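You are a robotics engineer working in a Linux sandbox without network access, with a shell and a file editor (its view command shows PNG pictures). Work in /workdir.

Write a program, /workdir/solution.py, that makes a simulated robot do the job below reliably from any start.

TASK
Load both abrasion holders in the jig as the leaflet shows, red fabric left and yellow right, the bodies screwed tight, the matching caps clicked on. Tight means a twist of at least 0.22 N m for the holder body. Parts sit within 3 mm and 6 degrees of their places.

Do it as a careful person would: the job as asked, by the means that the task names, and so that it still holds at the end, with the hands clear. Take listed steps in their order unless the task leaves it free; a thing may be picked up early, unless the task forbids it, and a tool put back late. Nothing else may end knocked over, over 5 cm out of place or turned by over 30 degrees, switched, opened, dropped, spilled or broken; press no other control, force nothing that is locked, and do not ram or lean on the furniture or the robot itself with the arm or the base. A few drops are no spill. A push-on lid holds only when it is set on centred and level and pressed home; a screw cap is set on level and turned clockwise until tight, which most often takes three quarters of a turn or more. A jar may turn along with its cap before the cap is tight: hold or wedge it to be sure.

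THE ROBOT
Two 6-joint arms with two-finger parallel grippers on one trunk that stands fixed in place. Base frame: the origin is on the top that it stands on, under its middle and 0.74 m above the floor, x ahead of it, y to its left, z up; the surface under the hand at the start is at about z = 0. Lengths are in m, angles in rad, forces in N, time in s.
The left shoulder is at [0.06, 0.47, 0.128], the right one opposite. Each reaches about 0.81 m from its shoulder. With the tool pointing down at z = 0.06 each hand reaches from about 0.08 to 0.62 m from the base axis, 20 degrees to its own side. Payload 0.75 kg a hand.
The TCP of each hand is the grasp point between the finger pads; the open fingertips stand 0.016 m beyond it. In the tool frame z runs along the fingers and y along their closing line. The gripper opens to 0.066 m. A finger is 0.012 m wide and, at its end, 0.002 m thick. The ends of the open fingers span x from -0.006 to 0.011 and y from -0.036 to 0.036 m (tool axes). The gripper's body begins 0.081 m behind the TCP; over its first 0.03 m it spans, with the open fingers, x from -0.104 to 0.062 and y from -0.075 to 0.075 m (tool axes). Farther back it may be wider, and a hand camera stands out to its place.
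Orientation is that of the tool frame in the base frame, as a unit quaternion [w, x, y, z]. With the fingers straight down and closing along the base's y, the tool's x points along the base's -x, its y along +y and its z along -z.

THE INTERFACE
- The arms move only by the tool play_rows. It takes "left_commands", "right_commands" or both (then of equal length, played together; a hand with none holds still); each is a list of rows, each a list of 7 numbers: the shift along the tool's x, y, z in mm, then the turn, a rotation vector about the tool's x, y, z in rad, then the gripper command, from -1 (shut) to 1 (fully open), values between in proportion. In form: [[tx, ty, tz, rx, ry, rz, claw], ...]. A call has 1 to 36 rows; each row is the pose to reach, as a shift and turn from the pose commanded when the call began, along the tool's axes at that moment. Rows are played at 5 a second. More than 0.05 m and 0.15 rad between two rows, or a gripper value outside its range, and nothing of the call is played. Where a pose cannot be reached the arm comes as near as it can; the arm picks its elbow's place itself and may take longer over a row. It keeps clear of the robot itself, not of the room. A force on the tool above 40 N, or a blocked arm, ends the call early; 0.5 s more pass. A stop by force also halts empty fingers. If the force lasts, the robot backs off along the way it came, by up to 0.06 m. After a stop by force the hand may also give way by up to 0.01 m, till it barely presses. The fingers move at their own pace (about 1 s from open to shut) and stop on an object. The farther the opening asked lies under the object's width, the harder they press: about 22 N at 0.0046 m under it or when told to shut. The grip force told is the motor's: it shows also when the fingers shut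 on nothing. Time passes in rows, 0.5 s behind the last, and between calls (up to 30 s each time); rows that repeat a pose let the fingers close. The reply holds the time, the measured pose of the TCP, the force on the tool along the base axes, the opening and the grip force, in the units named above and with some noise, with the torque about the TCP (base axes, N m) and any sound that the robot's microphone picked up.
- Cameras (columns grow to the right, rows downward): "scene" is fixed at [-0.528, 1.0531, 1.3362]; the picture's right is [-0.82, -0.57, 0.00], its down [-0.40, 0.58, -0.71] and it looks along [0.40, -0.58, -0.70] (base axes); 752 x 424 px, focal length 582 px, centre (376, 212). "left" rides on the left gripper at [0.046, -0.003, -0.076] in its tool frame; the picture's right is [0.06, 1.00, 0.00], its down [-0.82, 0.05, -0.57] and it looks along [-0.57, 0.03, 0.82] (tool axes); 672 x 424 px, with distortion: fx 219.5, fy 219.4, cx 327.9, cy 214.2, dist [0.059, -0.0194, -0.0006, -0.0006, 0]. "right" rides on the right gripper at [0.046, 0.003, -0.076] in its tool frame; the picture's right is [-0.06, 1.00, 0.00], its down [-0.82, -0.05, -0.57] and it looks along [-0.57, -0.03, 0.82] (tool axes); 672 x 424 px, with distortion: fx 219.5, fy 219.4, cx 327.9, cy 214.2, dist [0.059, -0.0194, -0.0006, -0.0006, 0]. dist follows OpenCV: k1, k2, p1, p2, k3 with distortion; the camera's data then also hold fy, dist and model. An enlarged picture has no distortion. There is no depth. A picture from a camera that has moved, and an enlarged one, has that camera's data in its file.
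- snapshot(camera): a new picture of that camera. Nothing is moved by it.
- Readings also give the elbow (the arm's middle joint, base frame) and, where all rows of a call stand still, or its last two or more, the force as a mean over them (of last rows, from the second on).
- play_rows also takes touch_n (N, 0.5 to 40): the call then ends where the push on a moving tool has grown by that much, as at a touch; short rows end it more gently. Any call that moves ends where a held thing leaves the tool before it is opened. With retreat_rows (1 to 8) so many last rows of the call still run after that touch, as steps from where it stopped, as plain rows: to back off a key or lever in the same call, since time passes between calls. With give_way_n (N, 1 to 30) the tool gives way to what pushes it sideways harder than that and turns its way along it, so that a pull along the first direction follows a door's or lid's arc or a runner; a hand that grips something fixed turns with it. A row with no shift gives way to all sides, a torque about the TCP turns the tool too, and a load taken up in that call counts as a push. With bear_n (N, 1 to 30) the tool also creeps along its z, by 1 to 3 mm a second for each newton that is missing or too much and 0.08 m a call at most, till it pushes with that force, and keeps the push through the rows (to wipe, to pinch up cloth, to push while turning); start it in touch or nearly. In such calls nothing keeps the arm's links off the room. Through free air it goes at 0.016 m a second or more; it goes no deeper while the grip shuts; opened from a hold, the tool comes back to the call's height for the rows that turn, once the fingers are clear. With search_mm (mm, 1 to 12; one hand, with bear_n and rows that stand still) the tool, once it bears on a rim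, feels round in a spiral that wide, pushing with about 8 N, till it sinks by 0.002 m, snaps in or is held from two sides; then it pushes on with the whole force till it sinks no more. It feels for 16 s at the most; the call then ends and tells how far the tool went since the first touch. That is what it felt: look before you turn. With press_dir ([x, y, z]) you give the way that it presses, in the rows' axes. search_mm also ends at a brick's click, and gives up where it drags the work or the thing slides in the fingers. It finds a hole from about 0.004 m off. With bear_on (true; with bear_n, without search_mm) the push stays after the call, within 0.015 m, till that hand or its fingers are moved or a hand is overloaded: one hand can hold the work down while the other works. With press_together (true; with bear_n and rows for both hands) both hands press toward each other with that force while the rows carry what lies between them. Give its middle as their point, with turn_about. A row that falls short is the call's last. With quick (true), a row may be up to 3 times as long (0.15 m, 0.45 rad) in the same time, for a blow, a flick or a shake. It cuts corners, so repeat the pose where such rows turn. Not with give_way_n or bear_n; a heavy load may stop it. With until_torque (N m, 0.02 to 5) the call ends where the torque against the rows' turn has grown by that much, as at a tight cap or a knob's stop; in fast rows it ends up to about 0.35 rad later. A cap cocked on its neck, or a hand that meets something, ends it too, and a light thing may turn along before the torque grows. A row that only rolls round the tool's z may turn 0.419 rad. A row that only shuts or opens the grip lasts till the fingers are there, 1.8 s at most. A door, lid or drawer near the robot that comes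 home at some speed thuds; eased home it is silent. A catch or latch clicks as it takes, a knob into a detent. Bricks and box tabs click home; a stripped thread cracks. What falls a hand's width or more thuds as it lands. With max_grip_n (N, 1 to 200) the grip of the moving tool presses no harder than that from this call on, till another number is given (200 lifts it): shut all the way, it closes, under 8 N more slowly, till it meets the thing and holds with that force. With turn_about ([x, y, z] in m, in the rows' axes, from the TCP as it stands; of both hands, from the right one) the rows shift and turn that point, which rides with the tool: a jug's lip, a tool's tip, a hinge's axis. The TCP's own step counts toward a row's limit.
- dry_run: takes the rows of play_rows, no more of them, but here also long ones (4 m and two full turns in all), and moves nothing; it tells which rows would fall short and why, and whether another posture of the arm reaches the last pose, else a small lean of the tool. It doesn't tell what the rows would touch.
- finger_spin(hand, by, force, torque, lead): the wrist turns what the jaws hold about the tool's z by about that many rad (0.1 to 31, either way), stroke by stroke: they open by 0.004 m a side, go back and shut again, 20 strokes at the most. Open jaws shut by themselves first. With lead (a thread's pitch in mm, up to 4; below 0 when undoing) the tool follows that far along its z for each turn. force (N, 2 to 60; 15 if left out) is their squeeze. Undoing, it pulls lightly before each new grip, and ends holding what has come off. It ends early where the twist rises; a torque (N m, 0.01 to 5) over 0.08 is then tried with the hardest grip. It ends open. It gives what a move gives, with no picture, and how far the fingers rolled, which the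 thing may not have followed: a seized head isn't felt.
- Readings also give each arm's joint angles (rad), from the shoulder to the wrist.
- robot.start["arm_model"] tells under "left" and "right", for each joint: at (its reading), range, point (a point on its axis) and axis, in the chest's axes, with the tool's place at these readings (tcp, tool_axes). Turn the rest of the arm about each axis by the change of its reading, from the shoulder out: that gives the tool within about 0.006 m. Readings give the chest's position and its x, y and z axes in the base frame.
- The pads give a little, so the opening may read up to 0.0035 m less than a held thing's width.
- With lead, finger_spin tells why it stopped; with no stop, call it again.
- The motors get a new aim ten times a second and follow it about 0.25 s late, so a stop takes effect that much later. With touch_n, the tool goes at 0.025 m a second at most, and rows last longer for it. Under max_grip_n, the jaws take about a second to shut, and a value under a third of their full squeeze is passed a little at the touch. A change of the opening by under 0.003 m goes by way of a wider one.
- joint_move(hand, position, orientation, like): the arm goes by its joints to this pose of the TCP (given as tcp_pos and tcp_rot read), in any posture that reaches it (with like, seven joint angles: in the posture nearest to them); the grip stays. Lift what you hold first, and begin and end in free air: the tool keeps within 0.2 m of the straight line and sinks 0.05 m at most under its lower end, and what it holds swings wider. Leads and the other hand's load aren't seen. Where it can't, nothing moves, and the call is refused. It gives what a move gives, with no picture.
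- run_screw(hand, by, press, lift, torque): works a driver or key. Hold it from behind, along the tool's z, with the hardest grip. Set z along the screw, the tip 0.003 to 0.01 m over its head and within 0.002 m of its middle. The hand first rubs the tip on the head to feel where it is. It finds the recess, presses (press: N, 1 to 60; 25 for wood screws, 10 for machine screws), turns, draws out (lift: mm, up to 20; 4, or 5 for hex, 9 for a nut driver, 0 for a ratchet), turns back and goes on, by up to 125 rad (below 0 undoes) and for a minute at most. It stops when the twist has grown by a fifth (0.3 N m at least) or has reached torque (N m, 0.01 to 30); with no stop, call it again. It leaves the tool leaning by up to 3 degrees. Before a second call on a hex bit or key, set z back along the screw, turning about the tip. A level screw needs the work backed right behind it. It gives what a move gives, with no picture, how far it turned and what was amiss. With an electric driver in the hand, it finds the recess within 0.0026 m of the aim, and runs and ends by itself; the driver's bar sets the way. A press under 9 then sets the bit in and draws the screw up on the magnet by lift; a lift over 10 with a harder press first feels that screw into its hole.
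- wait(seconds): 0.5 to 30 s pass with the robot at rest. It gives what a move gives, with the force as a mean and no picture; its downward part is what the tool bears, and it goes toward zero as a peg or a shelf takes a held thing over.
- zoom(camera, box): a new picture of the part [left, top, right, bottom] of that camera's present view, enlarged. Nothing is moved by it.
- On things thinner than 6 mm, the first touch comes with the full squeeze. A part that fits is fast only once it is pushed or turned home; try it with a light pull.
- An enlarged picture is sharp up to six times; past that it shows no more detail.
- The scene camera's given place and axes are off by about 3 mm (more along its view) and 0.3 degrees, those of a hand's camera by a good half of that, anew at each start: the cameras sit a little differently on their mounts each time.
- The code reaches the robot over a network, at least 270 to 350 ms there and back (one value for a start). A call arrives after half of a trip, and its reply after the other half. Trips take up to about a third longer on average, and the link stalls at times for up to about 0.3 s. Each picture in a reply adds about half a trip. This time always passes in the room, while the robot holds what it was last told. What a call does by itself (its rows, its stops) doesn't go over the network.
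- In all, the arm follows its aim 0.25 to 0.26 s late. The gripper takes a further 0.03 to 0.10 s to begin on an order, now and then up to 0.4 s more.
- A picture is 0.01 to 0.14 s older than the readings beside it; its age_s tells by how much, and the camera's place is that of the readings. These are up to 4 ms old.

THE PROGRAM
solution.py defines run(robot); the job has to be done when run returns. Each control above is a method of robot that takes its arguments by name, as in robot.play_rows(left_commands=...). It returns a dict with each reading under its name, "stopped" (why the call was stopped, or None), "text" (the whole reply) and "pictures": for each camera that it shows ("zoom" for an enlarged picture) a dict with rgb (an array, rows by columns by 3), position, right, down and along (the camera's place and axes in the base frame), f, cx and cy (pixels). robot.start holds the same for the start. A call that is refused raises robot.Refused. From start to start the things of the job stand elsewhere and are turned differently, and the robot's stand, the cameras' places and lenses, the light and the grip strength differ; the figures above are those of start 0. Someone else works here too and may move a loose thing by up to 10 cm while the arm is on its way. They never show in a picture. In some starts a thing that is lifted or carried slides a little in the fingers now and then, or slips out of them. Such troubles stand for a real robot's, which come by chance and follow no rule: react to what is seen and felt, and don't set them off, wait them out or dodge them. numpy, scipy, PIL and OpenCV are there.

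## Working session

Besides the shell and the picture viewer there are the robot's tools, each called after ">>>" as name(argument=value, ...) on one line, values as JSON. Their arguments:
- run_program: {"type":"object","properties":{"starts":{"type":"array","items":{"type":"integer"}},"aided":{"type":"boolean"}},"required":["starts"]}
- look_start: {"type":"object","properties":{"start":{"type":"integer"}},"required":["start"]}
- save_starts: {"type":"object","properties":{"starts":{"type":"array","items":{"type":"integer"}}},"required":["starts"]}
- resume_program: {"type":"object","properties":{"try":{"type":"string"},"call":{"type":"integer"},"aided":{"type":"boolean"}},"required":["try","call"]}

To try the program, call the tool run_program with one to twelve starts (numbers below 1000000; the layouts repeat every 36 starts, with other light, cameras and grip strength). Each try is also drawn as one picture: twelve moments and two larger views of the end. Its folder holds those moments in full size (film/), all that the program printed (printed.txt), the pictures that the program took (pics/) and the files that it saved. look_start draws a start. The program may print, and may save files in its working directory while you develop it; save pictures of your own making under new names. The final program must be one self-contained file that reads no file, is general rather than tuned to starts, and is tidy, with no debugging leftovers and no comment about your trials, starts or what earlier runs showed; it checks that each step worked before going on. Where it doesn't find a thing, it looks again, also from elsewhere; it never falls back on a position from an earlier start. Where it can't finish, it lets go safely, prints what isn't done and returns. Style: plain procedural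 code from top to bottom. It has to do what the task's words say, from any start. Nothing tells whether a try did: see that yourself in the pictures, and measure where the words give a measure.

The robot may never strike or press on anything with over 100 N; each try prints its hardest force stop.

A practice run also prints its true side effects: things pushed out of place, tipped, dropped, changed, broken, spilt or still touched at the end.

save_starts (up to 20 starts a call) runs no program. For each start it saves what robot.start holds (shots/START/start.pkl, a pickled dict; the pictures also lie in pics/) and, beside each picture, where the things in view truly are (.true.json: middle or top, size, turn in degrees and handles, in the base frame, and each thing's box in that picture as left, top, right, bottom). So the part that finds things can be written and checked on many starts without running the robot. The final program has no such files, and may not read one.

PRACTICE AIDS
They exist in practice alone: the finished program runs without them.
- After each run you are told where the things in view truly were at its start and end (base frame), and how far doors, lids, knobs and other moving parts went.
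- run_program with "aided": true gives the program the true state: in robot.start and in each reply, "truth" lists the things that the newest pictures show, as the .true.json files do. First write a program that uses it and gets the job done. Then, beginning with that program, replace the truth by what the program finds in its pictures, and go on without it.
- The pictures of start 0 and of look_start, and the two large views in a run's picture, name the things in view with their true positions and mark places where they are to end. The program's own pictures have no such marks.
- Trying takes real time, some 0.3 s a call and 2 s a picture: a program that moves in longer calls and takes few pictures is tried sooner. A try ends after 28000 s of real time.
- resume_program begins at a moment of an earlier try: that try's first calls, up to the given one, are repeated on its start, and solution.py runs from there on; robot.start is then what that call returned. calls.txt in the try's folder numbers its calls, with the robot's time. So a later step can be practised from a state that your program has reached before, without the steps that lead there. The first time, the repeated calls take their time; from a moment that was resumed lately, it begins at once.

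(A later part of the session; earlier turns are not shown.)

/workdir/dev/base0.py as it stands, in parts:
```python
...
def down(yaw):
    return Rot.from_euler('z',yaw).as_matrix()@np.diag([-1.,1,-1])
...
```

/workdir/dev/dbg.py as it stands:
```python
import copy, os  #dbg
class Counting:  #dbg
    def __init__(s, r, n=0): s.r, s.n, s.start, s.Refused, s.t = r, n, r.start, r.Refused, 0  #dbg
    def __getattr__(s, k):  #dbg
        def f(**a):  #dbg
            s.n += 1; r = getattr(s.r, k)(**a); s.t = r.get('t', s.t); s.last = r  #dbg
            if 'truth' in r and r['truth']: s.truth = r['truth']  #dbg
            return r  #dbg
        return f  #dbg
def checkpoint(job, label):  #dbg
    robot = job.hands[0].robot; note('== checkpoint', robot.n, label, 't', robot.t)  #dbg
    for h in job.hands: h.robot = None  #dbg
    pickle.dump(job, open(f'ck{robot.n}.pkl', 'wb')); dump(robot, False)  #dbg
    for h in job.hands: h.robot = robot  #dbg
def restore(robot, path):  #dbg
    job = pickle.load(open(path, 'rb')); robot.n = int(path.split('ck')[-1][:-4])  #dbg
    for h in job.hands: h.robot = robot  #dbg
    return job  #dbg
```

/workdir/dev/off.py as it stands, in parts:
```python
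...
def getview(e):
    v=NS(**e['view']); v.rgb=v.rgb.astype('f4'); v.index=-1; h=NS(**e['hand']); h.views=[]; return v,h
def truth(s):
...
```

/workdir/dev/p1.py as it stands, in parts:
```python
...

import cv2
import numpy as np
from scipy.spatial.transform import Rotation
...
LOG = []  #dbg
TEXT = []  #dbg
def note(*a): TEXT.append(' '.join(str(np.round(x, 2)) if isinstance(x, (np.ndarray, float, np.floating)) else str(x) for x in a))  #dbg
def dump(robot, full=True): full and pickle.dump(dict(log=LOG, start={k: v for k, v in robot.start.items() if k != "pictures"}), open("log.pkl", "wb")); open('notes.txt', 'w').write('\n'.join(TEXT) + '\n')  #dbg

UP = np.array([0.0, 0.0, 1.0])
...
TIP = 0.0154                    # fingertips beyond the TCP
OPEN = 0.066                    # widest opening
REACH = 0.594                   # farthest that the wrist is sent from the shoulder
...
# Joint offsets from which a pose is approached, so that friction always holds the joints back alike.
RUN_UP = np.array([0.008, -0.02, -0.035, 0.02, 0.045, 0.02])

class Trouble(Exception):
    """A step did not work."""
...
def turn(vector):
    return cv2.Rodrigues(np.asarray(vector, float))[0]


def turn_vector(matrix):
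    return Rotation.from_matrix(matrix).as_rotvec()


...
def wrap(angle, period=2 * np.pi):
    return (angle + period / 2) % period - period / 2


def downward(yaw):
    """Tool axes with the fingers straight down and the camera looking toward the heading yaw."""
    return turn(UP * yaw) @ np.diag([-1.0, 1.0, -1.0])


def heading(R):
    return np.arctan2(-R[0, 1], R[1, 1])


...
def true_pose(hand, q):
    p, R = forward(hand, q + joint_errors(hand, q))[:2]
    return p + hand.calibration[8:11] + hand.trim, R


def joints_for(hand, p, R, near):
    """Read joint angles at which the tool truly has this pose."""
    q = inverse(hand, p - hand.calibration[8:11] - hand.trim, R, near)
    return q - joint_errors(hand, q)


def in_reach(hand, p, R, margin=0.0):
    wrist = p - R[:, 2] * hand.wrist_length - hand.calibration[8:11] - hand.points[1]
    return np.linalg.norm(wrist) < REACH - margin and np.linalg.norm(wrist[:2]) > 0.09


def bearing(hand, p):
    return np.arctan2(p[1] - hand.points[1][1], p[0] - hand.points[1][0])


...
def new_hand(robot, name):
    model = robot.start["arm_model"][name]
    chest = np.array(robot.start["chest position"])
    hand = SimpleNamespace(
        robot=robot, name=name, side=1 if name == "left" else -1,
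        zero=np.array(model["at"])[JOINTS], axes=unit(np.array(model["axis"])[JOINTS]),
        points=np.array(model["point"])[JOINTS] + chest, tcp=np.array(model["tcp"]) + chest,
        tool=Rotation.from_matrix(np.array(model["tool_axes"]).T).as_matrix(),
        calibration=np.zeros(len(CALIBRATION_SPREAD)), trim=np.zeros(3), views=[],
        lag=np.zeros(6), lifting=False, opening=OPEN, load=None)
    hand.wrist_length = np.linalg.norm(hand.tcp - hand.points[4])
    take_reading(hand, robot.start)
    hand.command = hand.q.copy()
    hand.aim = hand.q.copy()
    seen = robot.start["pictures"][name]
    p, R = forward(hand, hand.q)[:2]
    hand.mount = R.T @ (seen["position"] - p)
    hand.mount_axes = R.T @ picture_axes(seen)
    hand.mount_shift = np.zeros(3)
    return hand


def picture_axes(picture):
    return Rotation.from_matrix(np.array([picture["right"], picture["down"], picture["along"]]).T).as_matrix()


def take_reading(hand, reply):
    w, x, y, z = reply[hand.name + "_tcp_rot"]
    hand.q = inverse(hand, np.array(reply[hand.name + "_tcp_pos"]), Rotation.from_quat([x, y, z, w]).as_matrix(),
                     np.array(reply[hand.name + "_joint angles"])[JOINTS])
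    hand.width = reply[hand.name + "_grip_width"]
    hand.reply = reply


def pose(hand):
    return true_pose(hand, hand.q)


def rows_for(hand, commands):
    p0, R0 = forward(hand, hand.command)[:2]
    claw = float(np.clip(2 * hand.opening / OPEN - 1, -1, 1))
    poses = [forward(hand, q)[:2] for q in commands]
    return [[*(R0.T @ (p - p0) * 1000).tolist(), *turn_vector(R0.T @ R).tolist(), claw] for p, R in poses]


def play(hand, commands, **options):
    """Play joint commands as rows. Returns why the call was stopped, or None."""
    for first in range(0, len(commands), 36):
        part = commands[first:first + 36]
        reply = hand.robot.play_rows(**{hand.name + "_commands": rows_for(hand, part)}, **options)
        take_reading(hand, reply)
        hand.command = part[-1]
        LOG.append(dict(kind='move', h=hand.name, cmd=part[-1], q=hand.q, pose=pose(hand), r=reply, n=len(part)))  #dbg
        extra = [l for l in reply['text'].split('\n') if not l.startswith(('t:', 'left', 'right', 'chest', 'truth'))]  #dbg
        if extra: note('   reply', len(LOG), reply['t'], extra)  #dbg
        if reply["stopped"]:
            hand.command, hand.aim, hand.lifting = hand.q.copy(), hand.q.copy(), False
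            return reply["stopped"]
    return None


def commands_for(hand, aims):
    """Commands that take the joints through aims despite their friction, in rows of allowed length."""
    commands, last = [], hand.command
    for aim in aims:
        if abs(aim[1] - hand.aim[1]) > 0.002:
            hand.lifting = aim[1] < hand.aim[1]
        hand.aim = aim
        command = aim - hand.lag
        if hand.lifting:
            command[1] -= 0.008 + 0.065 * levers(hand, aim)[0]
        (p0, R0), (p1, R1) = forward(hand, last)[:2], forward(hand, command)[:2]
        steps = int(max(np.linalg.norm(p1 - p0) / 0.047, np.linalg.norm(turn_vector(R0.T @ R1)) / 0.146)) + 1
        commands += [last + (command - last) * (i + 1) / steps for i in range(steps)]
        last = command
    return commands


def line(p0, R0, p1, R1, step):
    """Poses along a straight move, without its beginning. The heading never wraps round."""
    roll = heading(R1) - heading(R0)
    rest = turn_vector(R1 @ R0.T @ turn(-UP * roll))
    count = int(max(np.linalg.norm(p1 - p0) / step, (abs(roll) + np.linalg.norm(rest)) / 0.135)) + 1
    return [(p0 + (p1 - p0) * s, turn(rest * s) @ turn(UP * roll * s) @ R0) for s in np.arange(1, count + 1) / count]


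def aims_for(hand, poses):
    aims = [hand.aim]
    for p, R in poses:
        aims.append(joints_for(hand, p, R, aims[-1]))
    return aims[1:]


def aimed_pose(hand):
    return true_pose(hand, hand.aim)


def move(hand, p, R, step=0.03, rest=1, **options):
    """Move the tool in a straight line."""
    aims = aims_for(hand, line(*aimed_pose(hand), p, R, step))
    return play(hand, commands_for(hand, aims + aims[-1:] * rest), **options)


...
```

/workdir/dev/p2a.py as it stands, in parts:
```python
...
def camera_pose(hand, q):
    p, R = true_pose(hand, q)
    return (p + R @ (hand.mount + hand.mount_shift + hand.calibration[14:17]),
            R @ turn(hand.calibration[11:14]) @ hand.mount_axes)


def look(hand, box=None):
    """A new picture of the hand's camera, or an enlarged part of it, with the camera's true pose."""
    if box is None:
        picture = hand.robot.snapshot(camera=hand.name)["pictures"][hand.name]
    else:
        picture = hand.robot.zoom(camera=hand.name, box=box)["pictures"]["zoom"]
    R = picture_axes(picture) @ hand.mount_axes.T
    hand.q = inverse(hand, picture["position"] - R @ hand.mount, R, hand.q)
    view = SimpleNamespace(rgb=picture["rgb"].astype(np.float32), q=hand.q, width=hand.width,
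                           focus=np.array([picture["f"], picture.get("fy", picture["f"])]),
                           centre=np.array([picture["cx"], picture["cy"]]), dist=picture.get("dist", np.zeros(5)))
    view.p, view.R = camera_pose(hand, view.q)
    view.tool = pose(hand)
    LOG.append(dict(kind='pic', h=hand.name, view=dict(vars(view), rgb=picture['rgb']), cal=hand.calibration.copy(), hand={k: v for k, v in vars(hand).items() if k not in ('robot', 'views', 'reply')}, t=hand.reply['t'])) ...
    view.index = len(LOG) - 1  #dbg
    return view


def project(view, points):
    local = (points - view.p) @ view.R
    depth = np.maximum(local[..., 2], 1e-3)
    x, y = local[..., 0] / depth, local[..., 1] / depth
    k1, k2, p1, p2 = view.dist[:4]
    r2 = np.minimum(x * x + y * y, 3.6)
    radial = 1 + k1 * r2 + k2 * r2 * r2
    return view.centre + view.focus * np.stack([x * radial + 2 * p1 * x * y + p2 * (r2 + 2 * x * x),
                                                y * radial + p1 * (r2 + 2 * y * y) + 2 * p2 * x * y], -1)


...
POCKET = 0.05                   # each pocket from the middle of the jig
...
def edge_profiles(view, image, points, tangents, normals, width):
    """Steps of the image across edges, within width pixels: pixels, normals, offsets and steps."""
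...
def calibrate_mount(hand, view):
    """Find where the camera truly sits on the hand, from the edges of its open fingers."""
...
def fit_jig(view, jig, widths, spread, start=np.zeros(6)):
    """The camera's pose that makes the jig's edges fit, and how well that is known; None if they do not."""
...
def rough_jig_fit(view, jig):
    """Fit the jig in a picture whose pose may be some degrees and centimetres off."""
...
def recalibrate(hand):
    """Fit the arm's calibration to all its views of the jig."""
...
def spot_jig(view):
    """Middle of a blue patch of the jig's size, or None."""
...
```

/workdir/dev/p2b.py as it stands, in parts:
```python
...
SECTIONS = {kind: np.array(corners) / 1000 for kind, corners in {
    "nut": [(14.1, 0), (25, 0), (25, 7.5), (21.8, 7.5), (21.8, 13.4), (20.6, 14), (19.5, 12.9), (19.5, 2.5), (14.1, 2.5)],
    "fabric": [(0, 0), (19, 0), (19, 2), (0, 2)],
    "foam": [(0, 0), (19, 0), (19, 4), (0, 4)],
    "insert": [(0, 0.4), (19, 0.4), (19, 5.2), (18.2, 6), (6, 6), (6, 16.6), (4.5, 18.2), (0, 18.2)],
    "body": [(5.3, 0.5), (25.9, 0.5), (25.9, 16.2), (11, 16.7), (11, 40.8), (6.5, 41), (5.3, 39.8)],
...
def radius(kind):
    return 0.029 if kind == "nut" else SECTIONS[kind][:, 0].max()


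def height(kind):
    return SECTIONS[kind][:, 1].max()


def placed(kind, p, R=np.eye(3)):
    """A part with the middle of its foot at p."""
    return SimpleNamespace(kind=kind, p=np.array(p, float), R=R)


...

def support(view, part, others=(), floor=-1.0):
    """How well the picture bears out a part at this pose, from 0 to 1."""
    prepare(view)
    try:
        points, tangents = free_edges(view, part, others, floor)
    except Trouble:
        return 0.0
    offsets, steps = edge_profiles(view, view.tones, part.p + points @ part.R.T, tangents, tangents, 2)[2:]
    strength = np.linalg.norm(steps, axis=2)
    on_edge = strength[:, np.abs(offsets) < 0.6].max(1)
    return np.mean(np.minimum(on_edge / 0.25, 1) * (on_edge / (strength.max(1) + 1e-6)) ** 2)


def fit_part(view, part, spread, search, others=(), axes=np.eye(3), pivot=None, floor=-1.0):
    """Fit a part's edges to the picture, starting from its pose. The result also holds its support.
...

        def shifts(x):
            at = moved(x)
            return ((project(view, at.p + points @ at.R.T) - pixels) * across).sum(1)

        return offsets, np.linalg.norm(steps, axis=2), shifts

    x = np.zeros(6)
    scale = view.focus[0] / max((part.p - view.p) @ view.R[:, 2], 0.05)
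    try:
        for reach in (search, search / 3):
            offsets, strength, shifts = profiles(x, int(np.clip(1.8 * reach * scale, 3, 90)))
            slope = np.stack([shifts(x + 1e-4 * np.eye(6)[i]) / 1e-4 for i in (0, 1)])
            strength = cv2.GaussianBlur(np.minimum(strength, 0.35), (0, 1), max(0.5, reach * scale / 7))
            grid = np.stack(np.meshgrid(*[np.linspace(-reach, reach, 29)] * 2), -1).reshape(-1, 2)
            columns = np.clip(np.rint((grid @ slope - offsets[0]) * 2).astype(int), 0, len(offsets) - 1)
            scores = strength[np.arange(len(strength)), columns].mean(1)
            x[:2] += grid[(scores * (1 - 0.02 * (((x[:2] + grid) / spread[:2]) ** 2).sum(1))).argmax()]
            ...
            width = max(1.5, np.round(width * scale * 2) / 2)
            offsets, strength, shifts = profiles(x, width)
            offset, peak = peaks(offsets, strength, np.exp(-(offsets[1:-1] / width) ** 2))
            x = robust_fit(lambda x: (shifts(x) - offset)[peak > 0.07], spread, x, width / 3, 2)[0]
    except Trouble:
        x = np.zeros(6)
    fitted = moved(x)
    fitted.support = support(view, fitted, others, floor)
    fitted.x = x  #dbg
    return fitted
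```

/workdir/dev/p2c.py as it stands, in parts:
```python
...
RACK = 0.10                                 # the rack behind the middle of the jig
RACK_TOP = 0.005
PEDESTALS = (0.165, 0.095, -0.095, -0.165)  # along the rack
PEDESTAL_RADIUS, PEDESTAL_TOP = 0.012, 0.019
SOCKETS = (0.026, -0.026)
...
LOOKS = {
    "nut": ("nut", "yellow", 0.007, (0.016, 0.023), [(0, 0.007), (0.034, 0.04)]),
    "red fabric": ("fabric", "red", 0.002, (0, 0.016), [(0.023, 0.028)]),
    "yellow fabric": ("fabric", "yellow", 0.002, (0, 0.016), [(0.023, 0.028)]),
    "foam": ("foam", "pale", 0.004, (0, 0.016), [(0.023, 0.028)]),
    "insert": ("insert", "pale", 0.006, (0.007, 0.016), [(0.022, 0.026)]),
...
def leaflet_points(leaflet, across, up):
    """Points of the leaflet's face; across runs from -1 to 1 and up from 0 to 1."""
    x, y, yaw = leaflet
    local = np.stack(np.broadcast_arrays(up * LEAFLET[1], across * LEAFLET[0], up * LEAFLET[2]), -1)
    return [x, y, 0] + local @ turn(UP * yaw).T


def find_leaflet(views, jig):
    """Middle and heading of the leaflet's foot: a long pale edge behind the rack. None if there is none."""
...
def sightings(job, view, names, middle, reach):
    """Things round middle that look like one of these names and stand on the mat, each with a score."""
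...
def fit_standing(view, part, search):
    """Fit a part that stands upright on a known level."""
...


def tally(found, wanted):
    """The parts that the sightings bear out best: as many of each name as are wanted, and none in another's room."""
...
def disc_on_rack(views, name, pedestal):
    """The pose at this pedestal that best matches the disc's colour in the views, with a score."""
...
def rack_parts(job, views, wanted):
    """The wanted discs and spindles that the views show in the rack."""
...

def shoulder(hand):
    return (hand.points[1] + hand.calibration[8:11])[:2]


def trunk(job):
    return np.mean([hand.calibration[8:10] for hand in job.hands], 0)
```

```bash
cd /workdir/dev; python - <<'E'
s=open('p1.py').read()
s=s.replace("RUN_UP = np.array([0.008, -0.02, -0.035, 0.02, 0.045, 0.02])","RUN_UP = np.array([0.008, -0.02, -0.035, 0.02, 0.045, 0.06])")
s=s.replace('''def in_reach(hand, p, R, margin=0.0):
    wrist = p - R[:, 2] * hand.wrist_length - hand.calibration[8:11] - hand.points[1]
    return np.linalg.norm(wrist) < REACH - margin and np.linalg.norm(wrist[:2]) > 0.09


def bearing(hand, p):
    return np.arctan2(p[1] - hand.points[1][1], p[0] - hand.points[1][0])
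''','''def shoulder(hand):
    return (hand.points[1] + hand.calibration[8:11])[:2]


def ceiling(hand, p):
    """The highest that the TCP gets over p with the fingers straight down."""
    out = np.linalg.norm(p[:2] - shoulder(hand))
    return hand.points[1][2] - hand.wrist_length + np.sqrt(max(REACH ** 2 - out ** 2, 0))


def bearing(hand, p):
    x, y = p[:2] - shoulder(hand)
    return np.arctan2(y, x)


def can_stand(hand, p, yaw):
    return (p[2] <= ceiling(hand, p) and np.linalg.norm(p[:2] - shoulder(hand)) > 0.1
            and abs(yaw) < 3.0 and abs(yaw - bearing(hand, p)) < 2.7)
''')
s=s.replace("lag=np.zeros(6), lifting=False, opening=OPEN, load=None)","lag=np.zeros(6), lifting=False, opening=OPEN, load=None, held=None, heard=\"\")")
s=s.replace('''    hand.mount_shift = np.zeros(3)
    return hand
''','''    hand.mount_shift = np.zeros(3)
    hand.lens = lens(seen)
    return hand


def lens(picture):
    return dict(focus=np.array([picture["f"], picture.get("fy", picture["f"])]), size=picture["rgb"].shape[1::-1],
                centre=np.array([picture["cx"], picture["cy"]]), dist=picture.get("dist", np.zeros(5)))
''')
s=s.replace('''    hand.reply = reply

''','''    hand.torque = reply[hand.name + "_torque"][2]
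    hand.heard += "".join(line for line in reply.get("text", "").splitlines() if line.startswith("heard"))
    hand.reply = reply  #dbg

''')
a=s.index('def play('); b=s.index('def commands_for')
s=s[:a]+'''def play(hand, commands, **options):
    """Play joint commands as rows. Returns why the call was stopped, or None."""
    for first in range(0, len(commands), 36):
        part = commands[first:first + 36]
        reply = hand.robot.play_rows(**{hand.name + "_commands": rows_for(hand, part)}, **options)
        take_reading(hand, reply)
        hand.command = part[-1]
        LOG.append(dict(kind='move', h=hand.name, cmd=part[-1], aim=hand.aim, q=hand.q, pose=pose(hand), r={k: v for k, v in reply.items() if k.startswith(hand.name) or k == 't'}, n=len(part)))  #dbg
        extra = [l for l in reply['text'].split('\\n') if not l.startswith(('t:', 'left', 'right', 'chest', 'truth'))]  #dbg
        if extra: note('   reply', len(LOG), reply['t'], extra)  #dbg
        if reply["stopped"]:
            hand.command, hand.aim, hand.lifting = hand.q.copy(), hand.q.copy(), False
            return reply["stopped"]
    return None


def drive(hand, aims):
    """Take the joints through aims, which nothing should stop."""
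    stopped = play(hand, commands_for(hand, aims))
    if stopped:
        raise Trouble(f"the {hand.name} arm was stopped ({stopped})")


'''+s[b:]
a=s.index('def move(')
s=s[:a]+'''def move(hand, p, R, step=0.03):
    """Move the tool in a straight line."""
    aims = aims_for(hand, line(*aimed_pose(hand), p, R, step))
    drive(hand, aims + aims[-1:] * 2)


def settle(hand, p, R, across, tries=6, lead=(), point=np.zeros(3)):
    """Approach a pose again and again, learning the joints' lag, until this point of the tool rests in its place.

    The aims in lead are passed through first.
    """
    for attempt in range(tries):
        aims = list(lead) if attempt == 0 else []
        goal = joints_for(hand, p, R, (aims or [hand.aim])[-1])
        drive(hand, aims + [goal + RUN_UP * share for share in (1, 1, 0.65, 0.35, 0.12, 0, 0)])
        at, axes = pose(hand)
        error, twist = at + axes @ point - p - R @ point, turn_vector(axes @ R.T)
        note('   settle', attempt, error * 1000, (hand.q - goal) * 1000, hand.lag * 1000)  #dbg
        if np.linalg.norm(error) > 0.03:
            hand.command, hand.aim, hand.lag = hand.q.copy(), hand.q.copy(), np.zeros(6)
            raise Trouble(f"the {hand.name} arm fell short")
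        limit = across * (1 + 0.15 * attempt)
        done = (np.linalg.norm(error[:2]) < limit and abs(error[2]) < limit + 0.0005
                and np.linalg.norm(twist[:2]) < 0.006 + 10 * limit and abs(twist[2]) < 0.01 + 15 * limit)
        if done and across < 0.002:
            return
        hand.lag = hand.lag + (hand.q - goal) * (1.0 if np.linalg.norm(error) > 0.002 else 0.5)
        if done:
            return
    if np.linalg.norm(error) > 0.002 + 2 * across:
        raise Trouble(f"the {hand.name} arm does not come to rest where it is sent")


def set_opening(hand, opening):
    hand.opening = opening
    if play(hand, [hand.command] * 2):
        raise Trouble(f"the {hand.name} hand was stopped")
'''
open('p1.py','w').write(s)

s=open('p2a.py').read()
a=s.index('    view = SimpleNamespace(rgb='); b=s.index('def project')
s=s[:a]+'''    view = SimpleNamespace(rgb=picture["rgb"].astype(np.float32), q=hand.q, width=hand.width, **lens(picture))
    view.p, view.R = camera_pose(hand, view.q)
    view.tool = pose(hand)
    LOG.append(dict(kind='pic', h=hand.name, view=dict(vars(view), rgb=cv2.imencode('.png', picture['rgb'], [cv2.IMWRITE_PNG_COMPRESSION, 1])[1]), hand={k: v for k, v in vars(hand).items() if k not in ('robot', 'views', 'reply', 'load')}, t=hand.reply['t'], truth=getattr(hand.robot, 'truth', None)))  #dbg
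    view.index = len(LOG) - 1  #dbg
    return view


def look_closely(hand, middle, size):
    """An enlarged picture of a ball of this radius round middle."""
    p, R = camera_pose(hand, hand.q)
    camera = SimpleNamespace(p=p, R=R, **hand.lens)
    whole = np.array(camera.size)
    part = whole * np.clip(2.6 * size * camera.focus[0] / ((middle - p) @ R[:, 2]) / whole[1], 1 / 3, 0.8)
    corner = np.clip(project(camera, middle) - part / 2, 0, whole - part)
    return look(hand, [int(v) for v in (*corner, *(corner + part))])


'''+s[b:]
open('p2a.py','w').write(s)

s=open('p2b.py').read()
s=s.replace('''    offsets, steps = edge_profiles(view, view.tones, part.p + points @ part.R.T, tangents, tangents, 2)[2:]
    strength = np.linalg.norm(steps, axis=2)
    on_edge = strength[:, np.abs(offsets) < 0.6].max(1)
''','''    leeway = max(0.5, np.round(0.0005 * pixels_per_metre(view, part)) / 2)
    offsets, steps = edge_profiles(view, view.tones, part.p + points @ part.R.T, tangents, tangents, 3 * leeway + 0.5)[2:]
    strength = np.linalg.norm(steps, axis=2)
    on_edge = strength[:, np.abs(offsets) <= leeway].max(1)
''')
s=s.replace('''def support(view''','''def pixels_per_metre(view, part):
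    return view.focus[0] / max((part.p + part.R[:, 2] * height(part.kind) / 2 - view.p) @ view.R[:, 2], 0.05)


def support(view''')
s=s.replace("    scale = view.focus[0] / max((part.p - view.p) @ view.R[:, 2], 0.05)\n","    scale = pixels_per_metre(view, part)\n")
s=s.replace('''    fitted.x = x  #dbg
''','''    fitted.x = x  #dbg
    if view.index >= 0: LOG[view.index].setdefault('fits', []).append(dict(start=placed(part.kind, part.p, part.R), fit=fitted, pose=(view.p, view.R), tool=view.tool, args=(spread, search, [placed(o.kind, o.p, o.R) for o in others], axes, pivot, floor)))  #dbg
''')
open('p2b.py','w').write(s)
s=open('p2c.py').read()
s=s.replace('''def shoulder(hand):
    return (hand.points[1] + hand.calibration[8:11])[:2]


''','')
open('p2c.py','w').write(s)
s=open('off.py').read()
s=s.replace("v=NS(**e['view']); v.rgb=v.rgb.astype('f4');","import cv2\n    v=NS(**e['view']); v.rgb=(v.rgb if v.rgb.ndim==3 else cv2.imdecode(v.rgb,1)).astype('f4');")
open('off.py','w').write(s)
E
cat > p3a.py <<'E'


# ---------------------------------------------------------------- keeping clear

CRUISE = 0.05                   # fingertips and loads cross the table at least this high, over any loose part


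def posts(job, without=None):
    """Everything that stands on the table as upright cylinders: rows of x, y, radius and top."""
    rows = [[*trunk(job), 0.06, 0.04], [*(trunk(job) - [0.01, 0]), 0.035, 0.6]]
    for hand in job.hands:
        rows += [[*shoulder(hand), r, top] for r, top in ((0.105, 0.02), (0.07, 0.09), (0.05, 0.15))]
    for y in np.linspace(-0.085, 0.085, 18):
        rows += [[*(job.jig[:2] + [x, y]), 0.01, 0.0123] for x in (-0.04, -0.017, 0.006, 0.03)]
    rows += [[*(job.jig[:2] + [0, y]), 0.014, 0.007] for y in (-0.106, 0.106)]
    rows += [[*(job.jig[:2] + [RACK, y]), 0.02, RACK_TOP] for y in np.linspace(-0.17, 0.17, 30)]
    rows += [[*(job.jig[:2] + [RACK, y]), PEDESTAL_RADIUS, PEDESTAL_TOP] for y in PEDESTALS]
    rows += [[*(job.jig[:2] + [RACK, y]), 0.012, 0.026] for y in SOCKETS]
    if job.leaflet is not None:
        face = leaflet_points(job.leaflet, *np.meshgrid(np.linspace(-1, 1, 28), np.linspace(0, 1, 12)))
        rows += [[x + 0.007, y, 0.011, z + 0.012] for x, y, z in face.reshape(-1, 3)]
    for part in job.parts:
        if part.place != "hand" and part is not without:
            section = SECTIONS[part.kind]
            for r in np.unique(section[section[:, 0] > 0.004, 0]):
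                top = section[section[:, 0] >= r, 1].max()
                rows.append([*(part.p + part.R[:, 2] * top)[:2], radius(part.kind) if r == section[:, 0].max() else r,
                             part.p[2] + part.R[2, 2] * top + r * np.hypot(*part.R[:2, 2])])
    return np.array(rows)


def clearance(obstacles, p, yaw, opening, load=None):
    """Least distance of the downward gripper, and of its load (radius, depth under the TCP), from the posts."""
    x, y = ((obstacles[:, :2] - p[:2]) @ downward(yaw)[:2, :2]).T
    rise = obstacles[:, 3] - (p[2] - TIP)
    fingers = (0.0, np.clip(0.002 + 0.45 * rise, 0.002, 0.04), np.clip(0.011 + 0.3 * rise, 0.011, 0.04),
               np.clip(opening / 2 + 0.003 + 0.42 * rise, opening / 2 + 0.003, 0.075))
    gaps = []
    for level, back, front, side in (fingers, (0.088, 0.104, 0.065, 0.075)):
        aside = np.hypot(np.maximum(np.maximum(-back - x, x - front), 0), np.maximum(np.abs(y) - side, 0))
        gaps.append(np.maximum(aside - obstacles[:, 2], level - rise))
    if load is not None:
        gaps.append(np.maximum(np.hypot(x, y) - load[0] - obstacles[:, 2], p[2] - load[1] - obstacles[:, 3]))
    return np.min(gaps)


def load_size(hand):
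    if hand.load is None:
        return None
    held = hand.held
    return radius(held.kind) + 0.005, max(held.p[2] + radius(held.kind) * np.hypot(*held.R[:2, 2]), TIP)


def plan_route(job, hand, p, yaw):
    """Stations (place, heading) that lead over the obstacles to above p, as low as is safe."""
    start, R = aimed_pose(hand)
    obstacles, load = posts(job), load_size(hand)
    hubs = [np.array([x, y * hand.side, 0]) for x, y in ((0.27, 0.25), (0.2, 0.15), (0.33, 0.38), (0.2, 0.3), (0.3, 0.1))]
    detours = [[(hub, heading(R) + (yaw - heading(R)) * share)] for share in (0.5, 0, 1) for hub in hubs]
    best = (-0.008, None)
    for via in [[]] + detours:
        corners = [(start, heading(R)), *via, (p, yaw)]
        stations = [(a + (b - a) * s, u + (v - u) * s) for (a, u), (b, v) in zip(corners, corners[1:])
                    for s in np.linspace(0, 1, int(max(np.linalg.norm((b - a)[:2]) / 0.027, abs(v - u) / 0.125)) + 2)]
        if not all(can_stand(hand, at * [1, 1, 0], u) for at, u in stations):
            continue
        ends = np.array([min(np.linalg.norm((at - end)[:2]) for end in (start, p)) for at, _ in stations])
        for level in np.arange(max(min(start[2], p[2]), CRUISE + (load[1] if load else TIP)), 0.28, 0.01):
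            route = [(np.r_[at[:2], min(level, ceiling(hand, at) + 0.003)], u) for at, u in stations]
            gaps = np.array([clearance(obstacles, at, u, hand.opening, load) for at, u in route])
            spare = (gaps - np.minimum(0.006 + 0.3 * ends, 0.022)).min()
            if spare >= 0:
                return route
            if spare > best[0] + 0.001:
                best = (spare, route)
    note('   tight route', best[0] * 1000)  #dbg
    if best[1] is None:
        raise Trouble(f"the {hand.name} arm finds no free way")
    return best[1]


def travel(job, hand, p, yaw, exact=True):
    """Rise, cross over the obstacles and come down to p."""
    make_way(job, hand)
    route = plan_route(job, hand, p, yaw)
    poses = [aimed_pose(hand)]
    for i, (at, u) in enumerate(route):
        # What is higher than the route at either end sinks to it, or rises from it, on a slope.
        high = max(poses[0][0][2] - 0.015 * i, p[2] - 0.015 * (len(route) - 1 - i))
        at = np.r_[at[:2], max(at[2], min(high, ceiling(hand, at)))]
        poses += line(*poses[-1], at, downward(u), 0.018 if i == 0 else 0.04) * 1
        if i in (0, len(route) - 1):
            poses.append(poses[-1])
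    poses += line(*poses[-1], p + UP * 0.008 * (poses[-1][0][2] > p[2] + 0.008), downward(yaw), 0.025)
    aims = aims_for(hand, poses[1:])
    if exact:
        settle(hand, p, downward(yaw), 0.003, 3, aims)
    else:
        drive(hand, aims + aims[-1:] * 2)


def park(job, hand):
    hand.trim, job.working = np.zeros(3), hand
    travel(job, hand, np.array([0.27, 0.42 * hand.side, 0.17]), -0.3 * hand.side, exact=False)
    job.working = None


def make_way(job, hand):
    """Only one arm at a time is over the middle of the table."""
    if job.working is not None and job.working is not hand:
        park(job, job.working)
    job.working = hand


# ---------------------------------------------------------------- calibrating and searching

def find_jig(job):
    for x, y in ((0.27, 0.1), (0.2, 0.18), (0.33, 0.2)):
        for hand in job.hands:
            move(hand, np.array([x, y * hand.side, 0.22]), downward(0), 0.04)
            job.jig = spot_jig(look(hand))
            if job.jig is not None:
                job.working = hand
                return
            move(hand, np.array([0.27, 0.42 * hand.side, 0.2]), downward(0), 0.04)
    raise Trouble("the jig was not found")


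def calibrate(job, hand):
    """Look at the jig from several poses and fit the arm's calibration to what is seen."""
    make_way(job, hand)
    mounted, views = False, []
    for x, y, z, yaw in ((0, 0.09, 0.15, 0), (0, 0.07, 0.075, 0), (0, 0.05, 0.075, -1.4), (-0.02, 0.14, 0.12, -1.3),
                         (0, 0.12, 0.22, 0.3), (-0.06, 0.08, 0.12, -0.6), (0, 0.1, 0.12, 0.6), (0, 0.16, 0.18, -1.0)):
        p = job.jig + [x, y * hand.side, z]
        while p[2] > ceiling(hand, p) - 0.02:
            p[1] += 0.01 * hand.side
        move(hand, p, downward(yaw * hand.side), 0.04)
        view = look(hand)
        mounted = mounted or calibrate_mount(hand, view)
        view.p, view.R = camera_pose(hand, view.q)
        seen = fit_jig(view, job.jig, (8, 5, 3, 2), np.array([0.01] * 3 + [0.03] * 3)) if len(hand.views) > 1 else None
        seen = seen or rough_jig_fit(view, job.jig)
        views.append(view)
        if seen is not None:
            hand.views.append(seen)
            recalibrate(hand)
        if mounted and len(hand.views) >= 5:
            break
    if len(hand.views) < 3:
        raise Trouble(f"the {hand.name} camera does not make out the jig")
    for view in views:
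        (view.p, view.R), view.tool = camera_pose(hand, view.q), true_pose(hand, view.q)
    return [views[0], views[-1]]


def survey_views(job, hand, places):
    views = []
    hand.trim, hand.opening = np.zeros(3), 0.0
    for x, y, z, yaw in places:
        p = np.array([x, y * hand.side, z])
        p[2] = min(z, ceiling(hand, p) - 0.005)
        if job.leaflet is None:
            make_way(job, hand)
            move(hand, p, downward(yaw * hand.side), 0.04)
        else:
            travel(job, hand, p, yaw * hand.side, exact=False)
        views.append(look(hand))
    return views


# Poses (x, y, z, heading) from which the left camera searches its half of the table; the right one mirrors them.
SURVEYS = ([(0.08, 0.22, 0.27, 0), (0.2, 0.24, 0.27, -0.6), (0.3, 0.28, 0.27, 0), (0.43, 0.28, 0.27, 0)],
           [(0.36, 0.1, 0.2, -0.8), (0.2, 0.08, 0.2, -1.5), (0.1, 0.25, 0.2, -1.6), (0.22, 0.36, 0.2, 1.2),
            (0.36, 0.36, 0.2, 1.0), (0.42, 0.25, 0.22, -1.0)])


def survey(job, views=()):
    """Find all parts that are not in the jig yet, looking from more places if some are missing."""
    views, found = list(views), []
    job.parts = [part for part in job.parts if part.place in ("jig", "rack")]
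    done = [part for part in job.parts if part.place == "jig"]
    wanted = [name for holder in job.holders for name in holder.names[len(holder.parts):]]
    searched = 0
    for places in SURVEYS:
        for hand in sorted(job.hands, key=lambda hand: hand is not job.working):
            views += survey_views(job, hand, places)
        if job.leaflet is None:
            job.leaflet = find_leaflet(views, job.jig)
        job.parts = done + rack_parts(job, views, wanted)
        loose = list(wanted)
        for part in job.parts[len(done):]:
            if part.name in loose:
                loose.remove(part.name)
        for view in views[searched:]:
            found += sightings(job, view, set(loose) & set(LOOKS), view.p, 0.06 + 1.05 * view.p[2])
        searched = len(views)
        job.parts += tally(found, loose)
        note('survey', len(job.parts), [(p.name, *(p.p[:2] * 1000).astype(int).tolist(), round(float(getattr(p, 'votes', 0)), 1)) for p in job.parts if p.place == 'mat'])  #dbg
        if len(job.parts) >= len(done) + len(wanted):
            break


def look_at_jig(job, hand):
    """A picture whose pose, and with it the arm's, is set right by the jig if that is near."""
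    view = look(hand)
    if np.linalg.norm((view.tool[0] - job.jig)[:2]) < 0.2:
        seen = fit_jig(view, job.jig, (4, 2, 2), np.array([0.001] * 3 + [0.003] * 3))
        if seen is not None:
            tip = view.tool[0] + view.tool[1][:, 2] * TIP
            change = seen.p + seen.R @ view.R.T @ (tip - view.p) - tip
            hand.trim = hand.trim + change
            view.p, view.tool = view.p + change, pose(hand)
            note('   trim', hand.trim * 1000)  #dbg
    return view


def check_surroundings(job, view, middle):
    """Make sure that nothing has been put down near middle since the table was searched."""
    on_mat = [part for part in job.parts if part.place == "mat"]
    names = [part.name for part in on_mat]
    for seen in tally(sightings(job, view, set(names), middle, 0.12), names):
        if seen.score > 0.6 and all(np.linalg.norm((seen.p - part.p)[:2]) > 0.012 + 0.5 * radius(part.kind)
                                    for part in job.parts):
            note('   surprise', view.index, seen.name, seen.p * 1000, seen.score)  #dbg
            raise Trouble(f"a {seen.name} has been moved")
E
cat > p3b.py <<'E'


# ---------------------------------------------------------------- gripping and setting down

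# How each kind is held: fingertips above its foot, width there, opening to go round it, place along the tool's x.
GRIPS = {kind: SimpleNamespace(tips=tips, width=width, opening=opening, x=x) for kind, (tips, width, opening, x) in {
    "nut": (0.0095, 0.0436, 0.06, 0.004),
    "fabric": (-0.0012, 0.038, 0.054, 0.0045),
    "foam": (-0.0004, 0.038, 0.054, 0.0045),
    "insert": (0.0095, 0.012, 0.028, 0.004),
    "body": (0.005, 0.052, 0.066, 0.001),
    "spindle": (0.068, 0.01, 0.026, 0.003),
    "weight": (0.006, 0.052, 0.066, 0.003),
    "cap": (0.003, 0.018, 0.034, 0.004),
}.items()}
DISCS = ("fabric", "foam")


def tilt(part):
    return np.arccos(np.clip(part.R[2, 2], -1, 1))


def is_leaning(part):
    return tilt(part) > 0.2


def top(part):
    return part.p[2] + part.R[2, 2] * height(part.kind) + radius(part.kind) * np.sin(tilt(part))


def grip_place(part, yaw):
    tips = -0.004 if is_leaning(part) else GRIPS[part.kind].tips
    return part.p + UP * (tips + TIP) - downward(yaw)[:, 0] * GRIPS[part.kind].x


def hover_place(part, yaw):
    """Where the open hand looks at a part before it grips it."""
    return np.r_[grip_place(part, yaw)[:2], max(top(part) + 0.012, CRUISE) + TIP]


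def plan_grip(hand, part, obstacles, rise=0.0, preferred=None):
    """How this hand best gets round a part where it stands: its room and heading, or None if it cannot reach."""
    preferred = bearing(hand, part.p) if preferred is None else preferred
    headings = np.arange(-2.97, 3, np.pi / 18)
    if is_leaning(part):
        headings = np.arctan2(part.R[1, 2], part.R[0, 2]) + np.arange(-1, 2) * np.pi
    plans = []
    for yaw in headings:
        if can_stand(hand, hover_place(part, yaw) + UP * rise, yaw):
            room = clearance(obstacles, grip_place(part, yaw), yaw, GRIPS[part.kind].opening)
            shunned = sum(abs(yaw - failed) < 0.5 for failed in getattr(part, "failed_headings", ()))
            plans.append(SimpleNamespace(hand=hand, yaw=yaw, room=room,
                                         merit=min(room, 0.012) - 0.002 * abs(yaw - preferred) - 0.005 * shunned))
    return max(plans, key=lambda plan: plan.merit, default=None)


def in_tool(part, p, R):
    return placed(part.kind, (part.p - p) @ R, R.T @ part.R)


def load_pose(hand):
    p, R = pose(hand)
    return placed(hand.held.kind, p + R @ hand.held.p, R @ hand.held.R)


def locate(job, view, part):
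    """Find where exactly a part is, from close above it. Returns how far that is from where it was thought to be."""
    if part.kind == "spindle":
        seen = fit_part(view, part, np.array([0.001, 0.001, 0, 0.02, 0.02, 0]), 0.003, floor=0.03)
    elif part.place == "rack":
        seen = disc_on_rack([view], part.name, part.pedestal)
        loose = 0.06 if is_leaning(seen) else 0
        seen = fit_part(view, seen, np.array([0.004, 0.004, 0.0005 + loose / 60, loose, loose, 0]), 0.003)
    else:
        seen = fit_standing(view, placed(part.kind, part.p), 0.009)
    note('   seen', view.index, part.name, seen.support, (seen.p - part.p) * 1000, seen.R[:, 2])  #dbg
    if seen.support < 0.45:
        job.doubts.append(view)
        raise Trouble(f"the {part.name} is not where it was")
    shift = np.linalg.norm(seen.p - part.p) + 0.03 * np.linalg.norm(seen.R[:, 2] - part.R[:, 2])
    part.p, part.R = seen.p, seen.R
    return shift


def check_grip(hand, kind):
    if not -0.0038 < hand.width - GRIPS[kind].width < 0.0015:
        raise Trouble(f"the {hand.name} hand does not hold the {kind}")


def pick(job, hand, part):
    """Look at a part from above, grip it and lift it."""
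    make_way(job, hand)
    hand.trim, hand.opening = np.zeros(3), GRIPS[part.kind].opening
    for attempt in range(3):
        plan = plan_grip(hand, part, posts(job, part))
        if plan is None:
            raise Trouble(f"the {part.name} is out of reach")
        yaw = plan.yaw
        note('pick', hand.name, part.name, part.p * 1000, 'yaw', yaw, 'room', plan.room * 1000, 't', hand.reply['t'])  #dbg
        part.failed_headings = [*getattr(part, "failed_headings", ()), yaw]
        travel(job, hand, hover_place(part, yaw), yaw)
        view = look_at_jig(job, hand)
        if locate(job, view, part) < 0.007:
            break
        part.failed_headings.pop()
    if job.wary:
        check_surroundings(job, view, part.p)
    if is_leaning(part):
        yaw += wrap(np.arctan2(part.R[1, 2], part.R[0, 2]) - yaw, np.pi)
    goal, R = grip_place(part, yaw), downward(yaw)
    near = goal + UP * (0.028 if part.kind == "spindle" else 0.006)
    over = np.r_[goal[:2], max(near[2], top(part) + TIP + 0.008)]
    if over[2] > near[2] + 0.001:
        settle(hand, over, R, 0.002, 3, aims_for(hand, line(*aimed_pose(hand), over + UP * 0.008, R, 0.015)))
    settle(hand, near, R, 0.0012, 4, aims_for(hand, line(*aimed_pose(hand), near + UP * 0.008, R, 0.012)))
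    on_mat = part.kind in DISCS and part.place == "mat"
    move(hand, goal - UP * 0.0015 * on_mat, R, 0.008)
    note('   lower', (pose(hand)[0] - goal) * 1000)  #dbg
    if pose(hand)[0][2] > goal[2] + 0.003:
        raise Trouble(f"the fingers do not get round the {part.name}")
    set_opening(hand, 0.0)
    note('   gripped', part.name, hand.width * 1000, hand.reply[hand.name + '_grip_force'], (pose(hand)[0] - goal) * 1000)  #dbg
    check_grip(hand, part.kind)
    hand.load, hand.held, part.place = part, in_tool(part, *pose(hand)), "hand"
    hand.held.p[1] = 0
    move(hand, goal + UP * (0.032 if part.kind == "spindle" else 0.025), R, 0.008)
    check_grip(hand, part.kind)
    part.failed_headings = []


def measure_load(hand):
    """Find how the part sits in the fingers. It may have slid since it was gripped."""
    check_grip(hand, hand.held.kind)
    expected, kind = load_pose(hand), hand.held.kind
    view = look_closely(hand, expected.p + expected.R[:, 2] * height(kind) / 2, np.hypot(radius(kind), height(kind) / 3))
    p, R = pose(hand)
    options = dict(axes=R[:, [0, 2, 1]], pivot=p + R[:, 2] * TIP)
    spin = 0.06 if kind == "nut" else 0
    close = fit_part(view, expected, np.array([0.0015, 0.0006, 0.0003, 0.01, spin, 0.015]), 0.002, **options)
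    loose = fit_part(view, expected, np.array([0.005, 0.005, 0.0003, 0.01, spin, 0.08]), 0.008, **options)
    seen = loose if loose.support > close.support + 0.08 else close
    note('   held', view.index, kind, close.support, close.x * 1000, loose.support, loose.x * 1000)  #dbg
    if seen.support < 0.35:
        return False
    hand.held = in_tool(seen, p, R)
    return True


def tool_for(hand, foot, yaw):
    """The tool's pose that stands the held part upright with its foot there."""
    R = downward(yaw)
    lean = np.cross(R @ hand.held.R[:, 2], UP)
    if 0.02 < np.linalg.norm(lean) < 0.2:
        R = turn(lean) @ R
    return foot - R @ hand.held.p, R


def let_go(hand, place):
    """Open the fingers and rise clear of the part."""
    part = hand.load
    at = load_pose(hand)
    part.p, part.R, part.place = at.p, at.R, place
    hand.load = None
    set_opening(hand, GRIPS[part.kind].opening)
    p, R = aimed_pose(hand)
    clear = np.r_[p[:2], min(max(top(part) + 0.016, CRUISE) + TIP, ceiling(hand, p) + 0.01)]
    move(hand, clear, downward(heading(R)), 0.012)


def set_down(job, hand, spot, yaw):
    """Stand the held part on the mat."""
    part = hand.load
    note('set down', hand.name, part.name, spot * 1000, 'yaw', yaw, 't', hand.reply['t'])  #dbg
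    p, R = tool_for(hand, spot, yaw)
    travel(job, hand, np.r_[p[:2], CRUISE + load_size(hand)[1]], yaw)
    view = look_at_jig(job, hand)
    if job.wary:
        check_surroundings(job, view, spot)
    measure_load(hand)
    p, R = tool_for(hand, spot, yaw)
    p[2] = load_size(hand)[1]
    settle(hand, p + UP * 0.008, R, 0.002, 3, aims_for(hand, line(*aimed_pose(hand), p + UP * 0.016, R, 0.012)))
    move(hand, p - UP * 0.0025, R, 0.006)
    note('   down', (pose(hand)[0] - p) * 1000)  #dbg
    let_go(hand, "mat")
    part.p[2], part.R = 0.0, turn(UP * np.arctan2(part.R[1, 0], part.R[0, 0]))


def plan_stopover(job, part, giver, takers, obstacles):
    """A free spot on the mat where the giver can set the part down and one of the takers can grip it again."""
    now = posts(job, part)
    best = None
    spots = [np.array([x, y, 0.0]) for x in np.arange(0.08, 0.36, 0.0125) for y in np.arange(-0.3, 0.301, 0.0125)]
    gaps = [(np.linalg.norm(now[:, :2] - spot[:2], axis=1) - now[:, 2]).min() - radius(part.kind) for spot in spots]
    for taker in takers:
        usable = [(min(gap, 0.035) - 0.03 * np.linalg.norm(spot - job.jig), spot) for gap, spot in zip(gaps, spots)
                  if gap > 0.006 and min(ceiling(giver, spot), ceiling(taker, spot)) > CRUISE + 0.035]
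        for _, spot in sorted(usable, key=lambda entry: -entry[0])[:40:2]:
            there = placed(part.kind, spot)
            give, take = plan_grip(giver, there, now, 0.012), plan_grip(taker, there, obstacles)
            if give and take and (best is None or min(give.merit, take.merit) > best.merit + 0.001):
                best = SimpleNamespace(spot=spot, yaw=give.yaw, merit=min(give.merit, take.merit),
                                       room=min(give.room, take.room))
            if best and best.merit > 0.01:
                return best
    if best is None or best.room < -0.002:
        raise Trouble(f"there is no free spot for the {part.name}")
    return best


def fetch(job, part, takers):
    """Get the part into one of the takers' hands, by way of the mat if need be. Returns that hand."""
    for _ in range(4):
        plans = [plan for plan in (plan_grip(hand, part, posts(job, part)) for hand in job.hands) if plan]
        if not plans or max(plan.room for plan in plans) < -0.005:
            raise Trouble(f"the {part.name} cannot be gripped where it is")
        hand = max(plans, key=lambda plan: plan.merit + 0.008 * (plan.hand in takers)
                   + 0.01 * min(ceiling(plan.hand, part.p), 0.2)).hand
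        pick(job, hand, part)
        if hand in takers and not is_leaning(load_pose(hand)):
            return hand
        stopover = plan_stopover(job, part, hand, takers, posts(job, part))
        set_down(job, hand, stopover.spot, stopover.yaw)
    raise Trouble(f"the {part.name} does not get to a hand that reaches the jig")


# ---------------------------------------------------------------- building a holder

# Height of each kind's foot when it is set in, and of the rim or tip that it has to pass on the way there.
SEATS = {"nut": (0.008, 0.0123), "fabric": (0.0105, 0.022), "foam": (0.0125, 0.022), "insert": (0.0162, 0.022),
         "body": (0.021, 0.0345), "spindle": (0.038, 0.0575), "weight": (0.092, 0.13), "cap": (0.12, 0.13)}
BODY_TIGHT = 0.0165             # the body's foot when it is screwed home
TIGHT = 0.34                    # twist that the body is given, N m


def plan_seating(job, hand, holder, kind):
    """How this hand best sets a part of this kind into the holder, or None if it cannot reach."""
    seat, entry = SEATS[kind]
    part = placed(kind, np.r_[holder.axis, entry if kind in DISCS else seat])
    obstacles = posts(job)
    obstacles = obstacles[np.linalg.norm(obstacles[:, :2] - holder.axis, axis=1) > 0.045]
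    rise = entry + 0.016 - part.p[2] + grip_place(part, 0)[2] - hover_place(part, 0)[2]
    return plan_grip(hand, part, obstacles, max(rise, 0.004), -0.8 * holder.side)


def nut_heading(hand, yaw):
    """The heading nearest to yaw at which a held nut's flats match the pocket's."""
    if hand.held.kind != "nut":
        return yaw
    axes = downward(yaw) @ hand.held.R
    return yaw - wrap(np.arctan2(axes[1, 0], axes[0, 0]), np.pi / 3)


def line_up(job, hand, foot, yaw):
    """Bring the held part to rest with its foot there, checked in pictures. Returns the heading."""
    for attempt in range(3):
        look_at_jig(job, hand)
        if not measure_load(hand):
            raise Trouble(f"the {hand.load.name} does not show in the fingers as it should")
        if attempt and np.linalg.norm((load_pose(hand).p - foot)[:2]) < 0.0006 + 0.0002 * attempt:
            break
        yaw = nut_heading(hand, yaw)
        settle(hand, *tool_for(hand, foot, yaw), 0.0006, point=hand.held.p)
    note('   lined up', (load_pose(hand).p - foot) * 1000)  #dbg
    return yaw


def press_to(hand, foot, yaw, tolerance):
    """Lower the held part gently until its foot is there. Returns whether it got there."""
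    for beyond in (0.0025, 0.005):
        move(hand, *tool_for(hand, foot - UP * beyond, yaw), 0.006)
        note('   pressed', (load_pose(hand).p - foot) * 1000, np.array(hand.reply[hand.name + '_force']))  #dbg
        if load_pose(hand).p[2] < foot[2] + tolerance:
            return True
    return False


def set_in(job, hand, holder):
    """Set the held part into its holder and let go of it once it is seated."""
    kind = hand.load.kind
    seat, entry = SEATS[kind]
    yaw = nut_heading(hand, plan_seating(job, hand, holder, kind).yaw)
    note('set in', hand.name, hand.load.name, holder.side, 'yaw', yaw, 't', hand.reply['t'])  #dbg
    travel(job, hand, tool_for(hand, np.r_[holder.axis, entry + 0.016], yaw)[0], yaw)
    for shift in ((0, 0), (0, 0), (1, 0), (-1, 0), (0, 1), (0, -1)):
        axis = holder.axis + np.array(shift) * 0.0012
        yaw = line_up(job, hand, np.r_[axis, entry + 0.004], yaw)
        if kind in DISCS:
            rest = entry + max(TIP - hand.held.p[2], 0) + max(hand.held.p[2] - TIP, 0) * 0
            move(hand, *tool_for(hand, np.r_[axis, rest], yaw), 0.006)
            note('   over the nut', (load_pose(hand).p - np.r_[axis, entry]) * 1000)  #dbg
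            break
        if kind == "body":
            settle(hand, *tool_for(hand, np.r_[axis, seat + 0.005], yaw), 0.0006, point=hand.held.p)
        hand.heard = ""
        entered = entry - seat < 0.008 or kind == "body" or press_to(hand, np.r_[axis, entry - 0.005], yaw, 0.002)
        if entered and press_to(hand, np.r_[axis, seat], yaw, 0.002):
            break
        move(hand, *tool_for(hand, np.r_[axis, entry + 0.012], yaw), 0.008)
    else:
        raise Trouble(f"the {hand.load.name} does not go in")
    if kind == "cap":
        for beyond in (0.004, 0.006, 0.008, 0.011):
            if "snap" not in hand.heard:
                move(hand, *tool_for(hand, np.r_[axis, seat - beyond], yaw), 0.006)
    let_go(hand, "jig")


def feel_height(hand, axis, level):
    """Press the closed fingertips lightly on something that should reach up to level. Returns their height."""
    R = downward(heading(aimed_pose(hand)[1]))
    p = np.r_[axis, level + TIP] - R[:, 0] * 0.0045
    set_opening(hand, 0.0)
    settle(hand, p + UP * 0.012, R, 0.002, 3, aims_for(hand, line(*aimed_pose(hand), p + UP * 0.02, R, 0.012)))
    move(hand, p - UP * 0.0035, R, 0.005)
    reached = pose(hand)[0][2] - TIP
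    move(hand, np.r_[p[:2], max(level + 0.016, CRUISE) + TIP], R, 0.012)
    return reached


def roll(hand, by, step, **options):
    """Turn the tool clockwise, as seen from above, by its last joint alone. Returns why it was stopped, or None."""
    change, count = np.r_[np.zeros(5), -by], int(np.ceil(abs(by) / step)) or 1
    hand.aim = hand.aim + change
    commands = [hand.command + change * (i + 1) / count for i in range(count)]
    return play(hand, commands + commands[-1:], **options)


def screw_tight(job, hand, holder):
    """Screw the body down, stroke by stroke, until its twist is well above what is asked."""
    grip, turned, tight = np.r_[holder.axis, 0.025 + TIP], 0.0, False
    hand.opening = OPEN
    move(hand, grip + UP * 0.03, aimed_pose(hand)[1], 0.012)
    for _ in range(7):
        roll(hand, hand.aim[5] - 2.5, 0.4)
        R = downward(heading(aimed_pose(hand)[1]))
        settle(hand, grip, R, 0.0007, 5, aims_for(hand, line(*aimed_pose(hand), grip + UP * 0.008, R, 0.012)))
        set_opening(hand, 0.0)
        check_grip(hand, "body")
        move(hand, grip - UP * 0.002, R)
        begun = hand.q[5]
        stopped = roll(hand, 4.8, 0.14, until_torque=0.15)
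        turned += begun - hand.q[5]
        note('   stroke', turned, stopped, hand.torque, (pose(hand)[0] - grip) * 1000)  #dbg
        if stopped:
            twists = []  #dbg
            for _ in range(14):
                roll(hand, 0.02, 0.02)
                twists.append(hand.torque)  #dbg
                tight = hand.torque > TIGHT + 0.06
                if tight:
                    break
            note('   twist', np.array(twists))  #dbg
            roll(hand, hand.command[5] - hand.q[5], 0.1)
        set_opening(hand, OPEN)
        if tight:
            break
    move(hand, np.r_[holder.axis, 0.075 + TIP], aimed_pose(hand)[1], 0.012)
    roll(hand, hand.aim[5] - (-0.8 * holder.side - bearing(hand, grip)), 0.4)
    if not tight:
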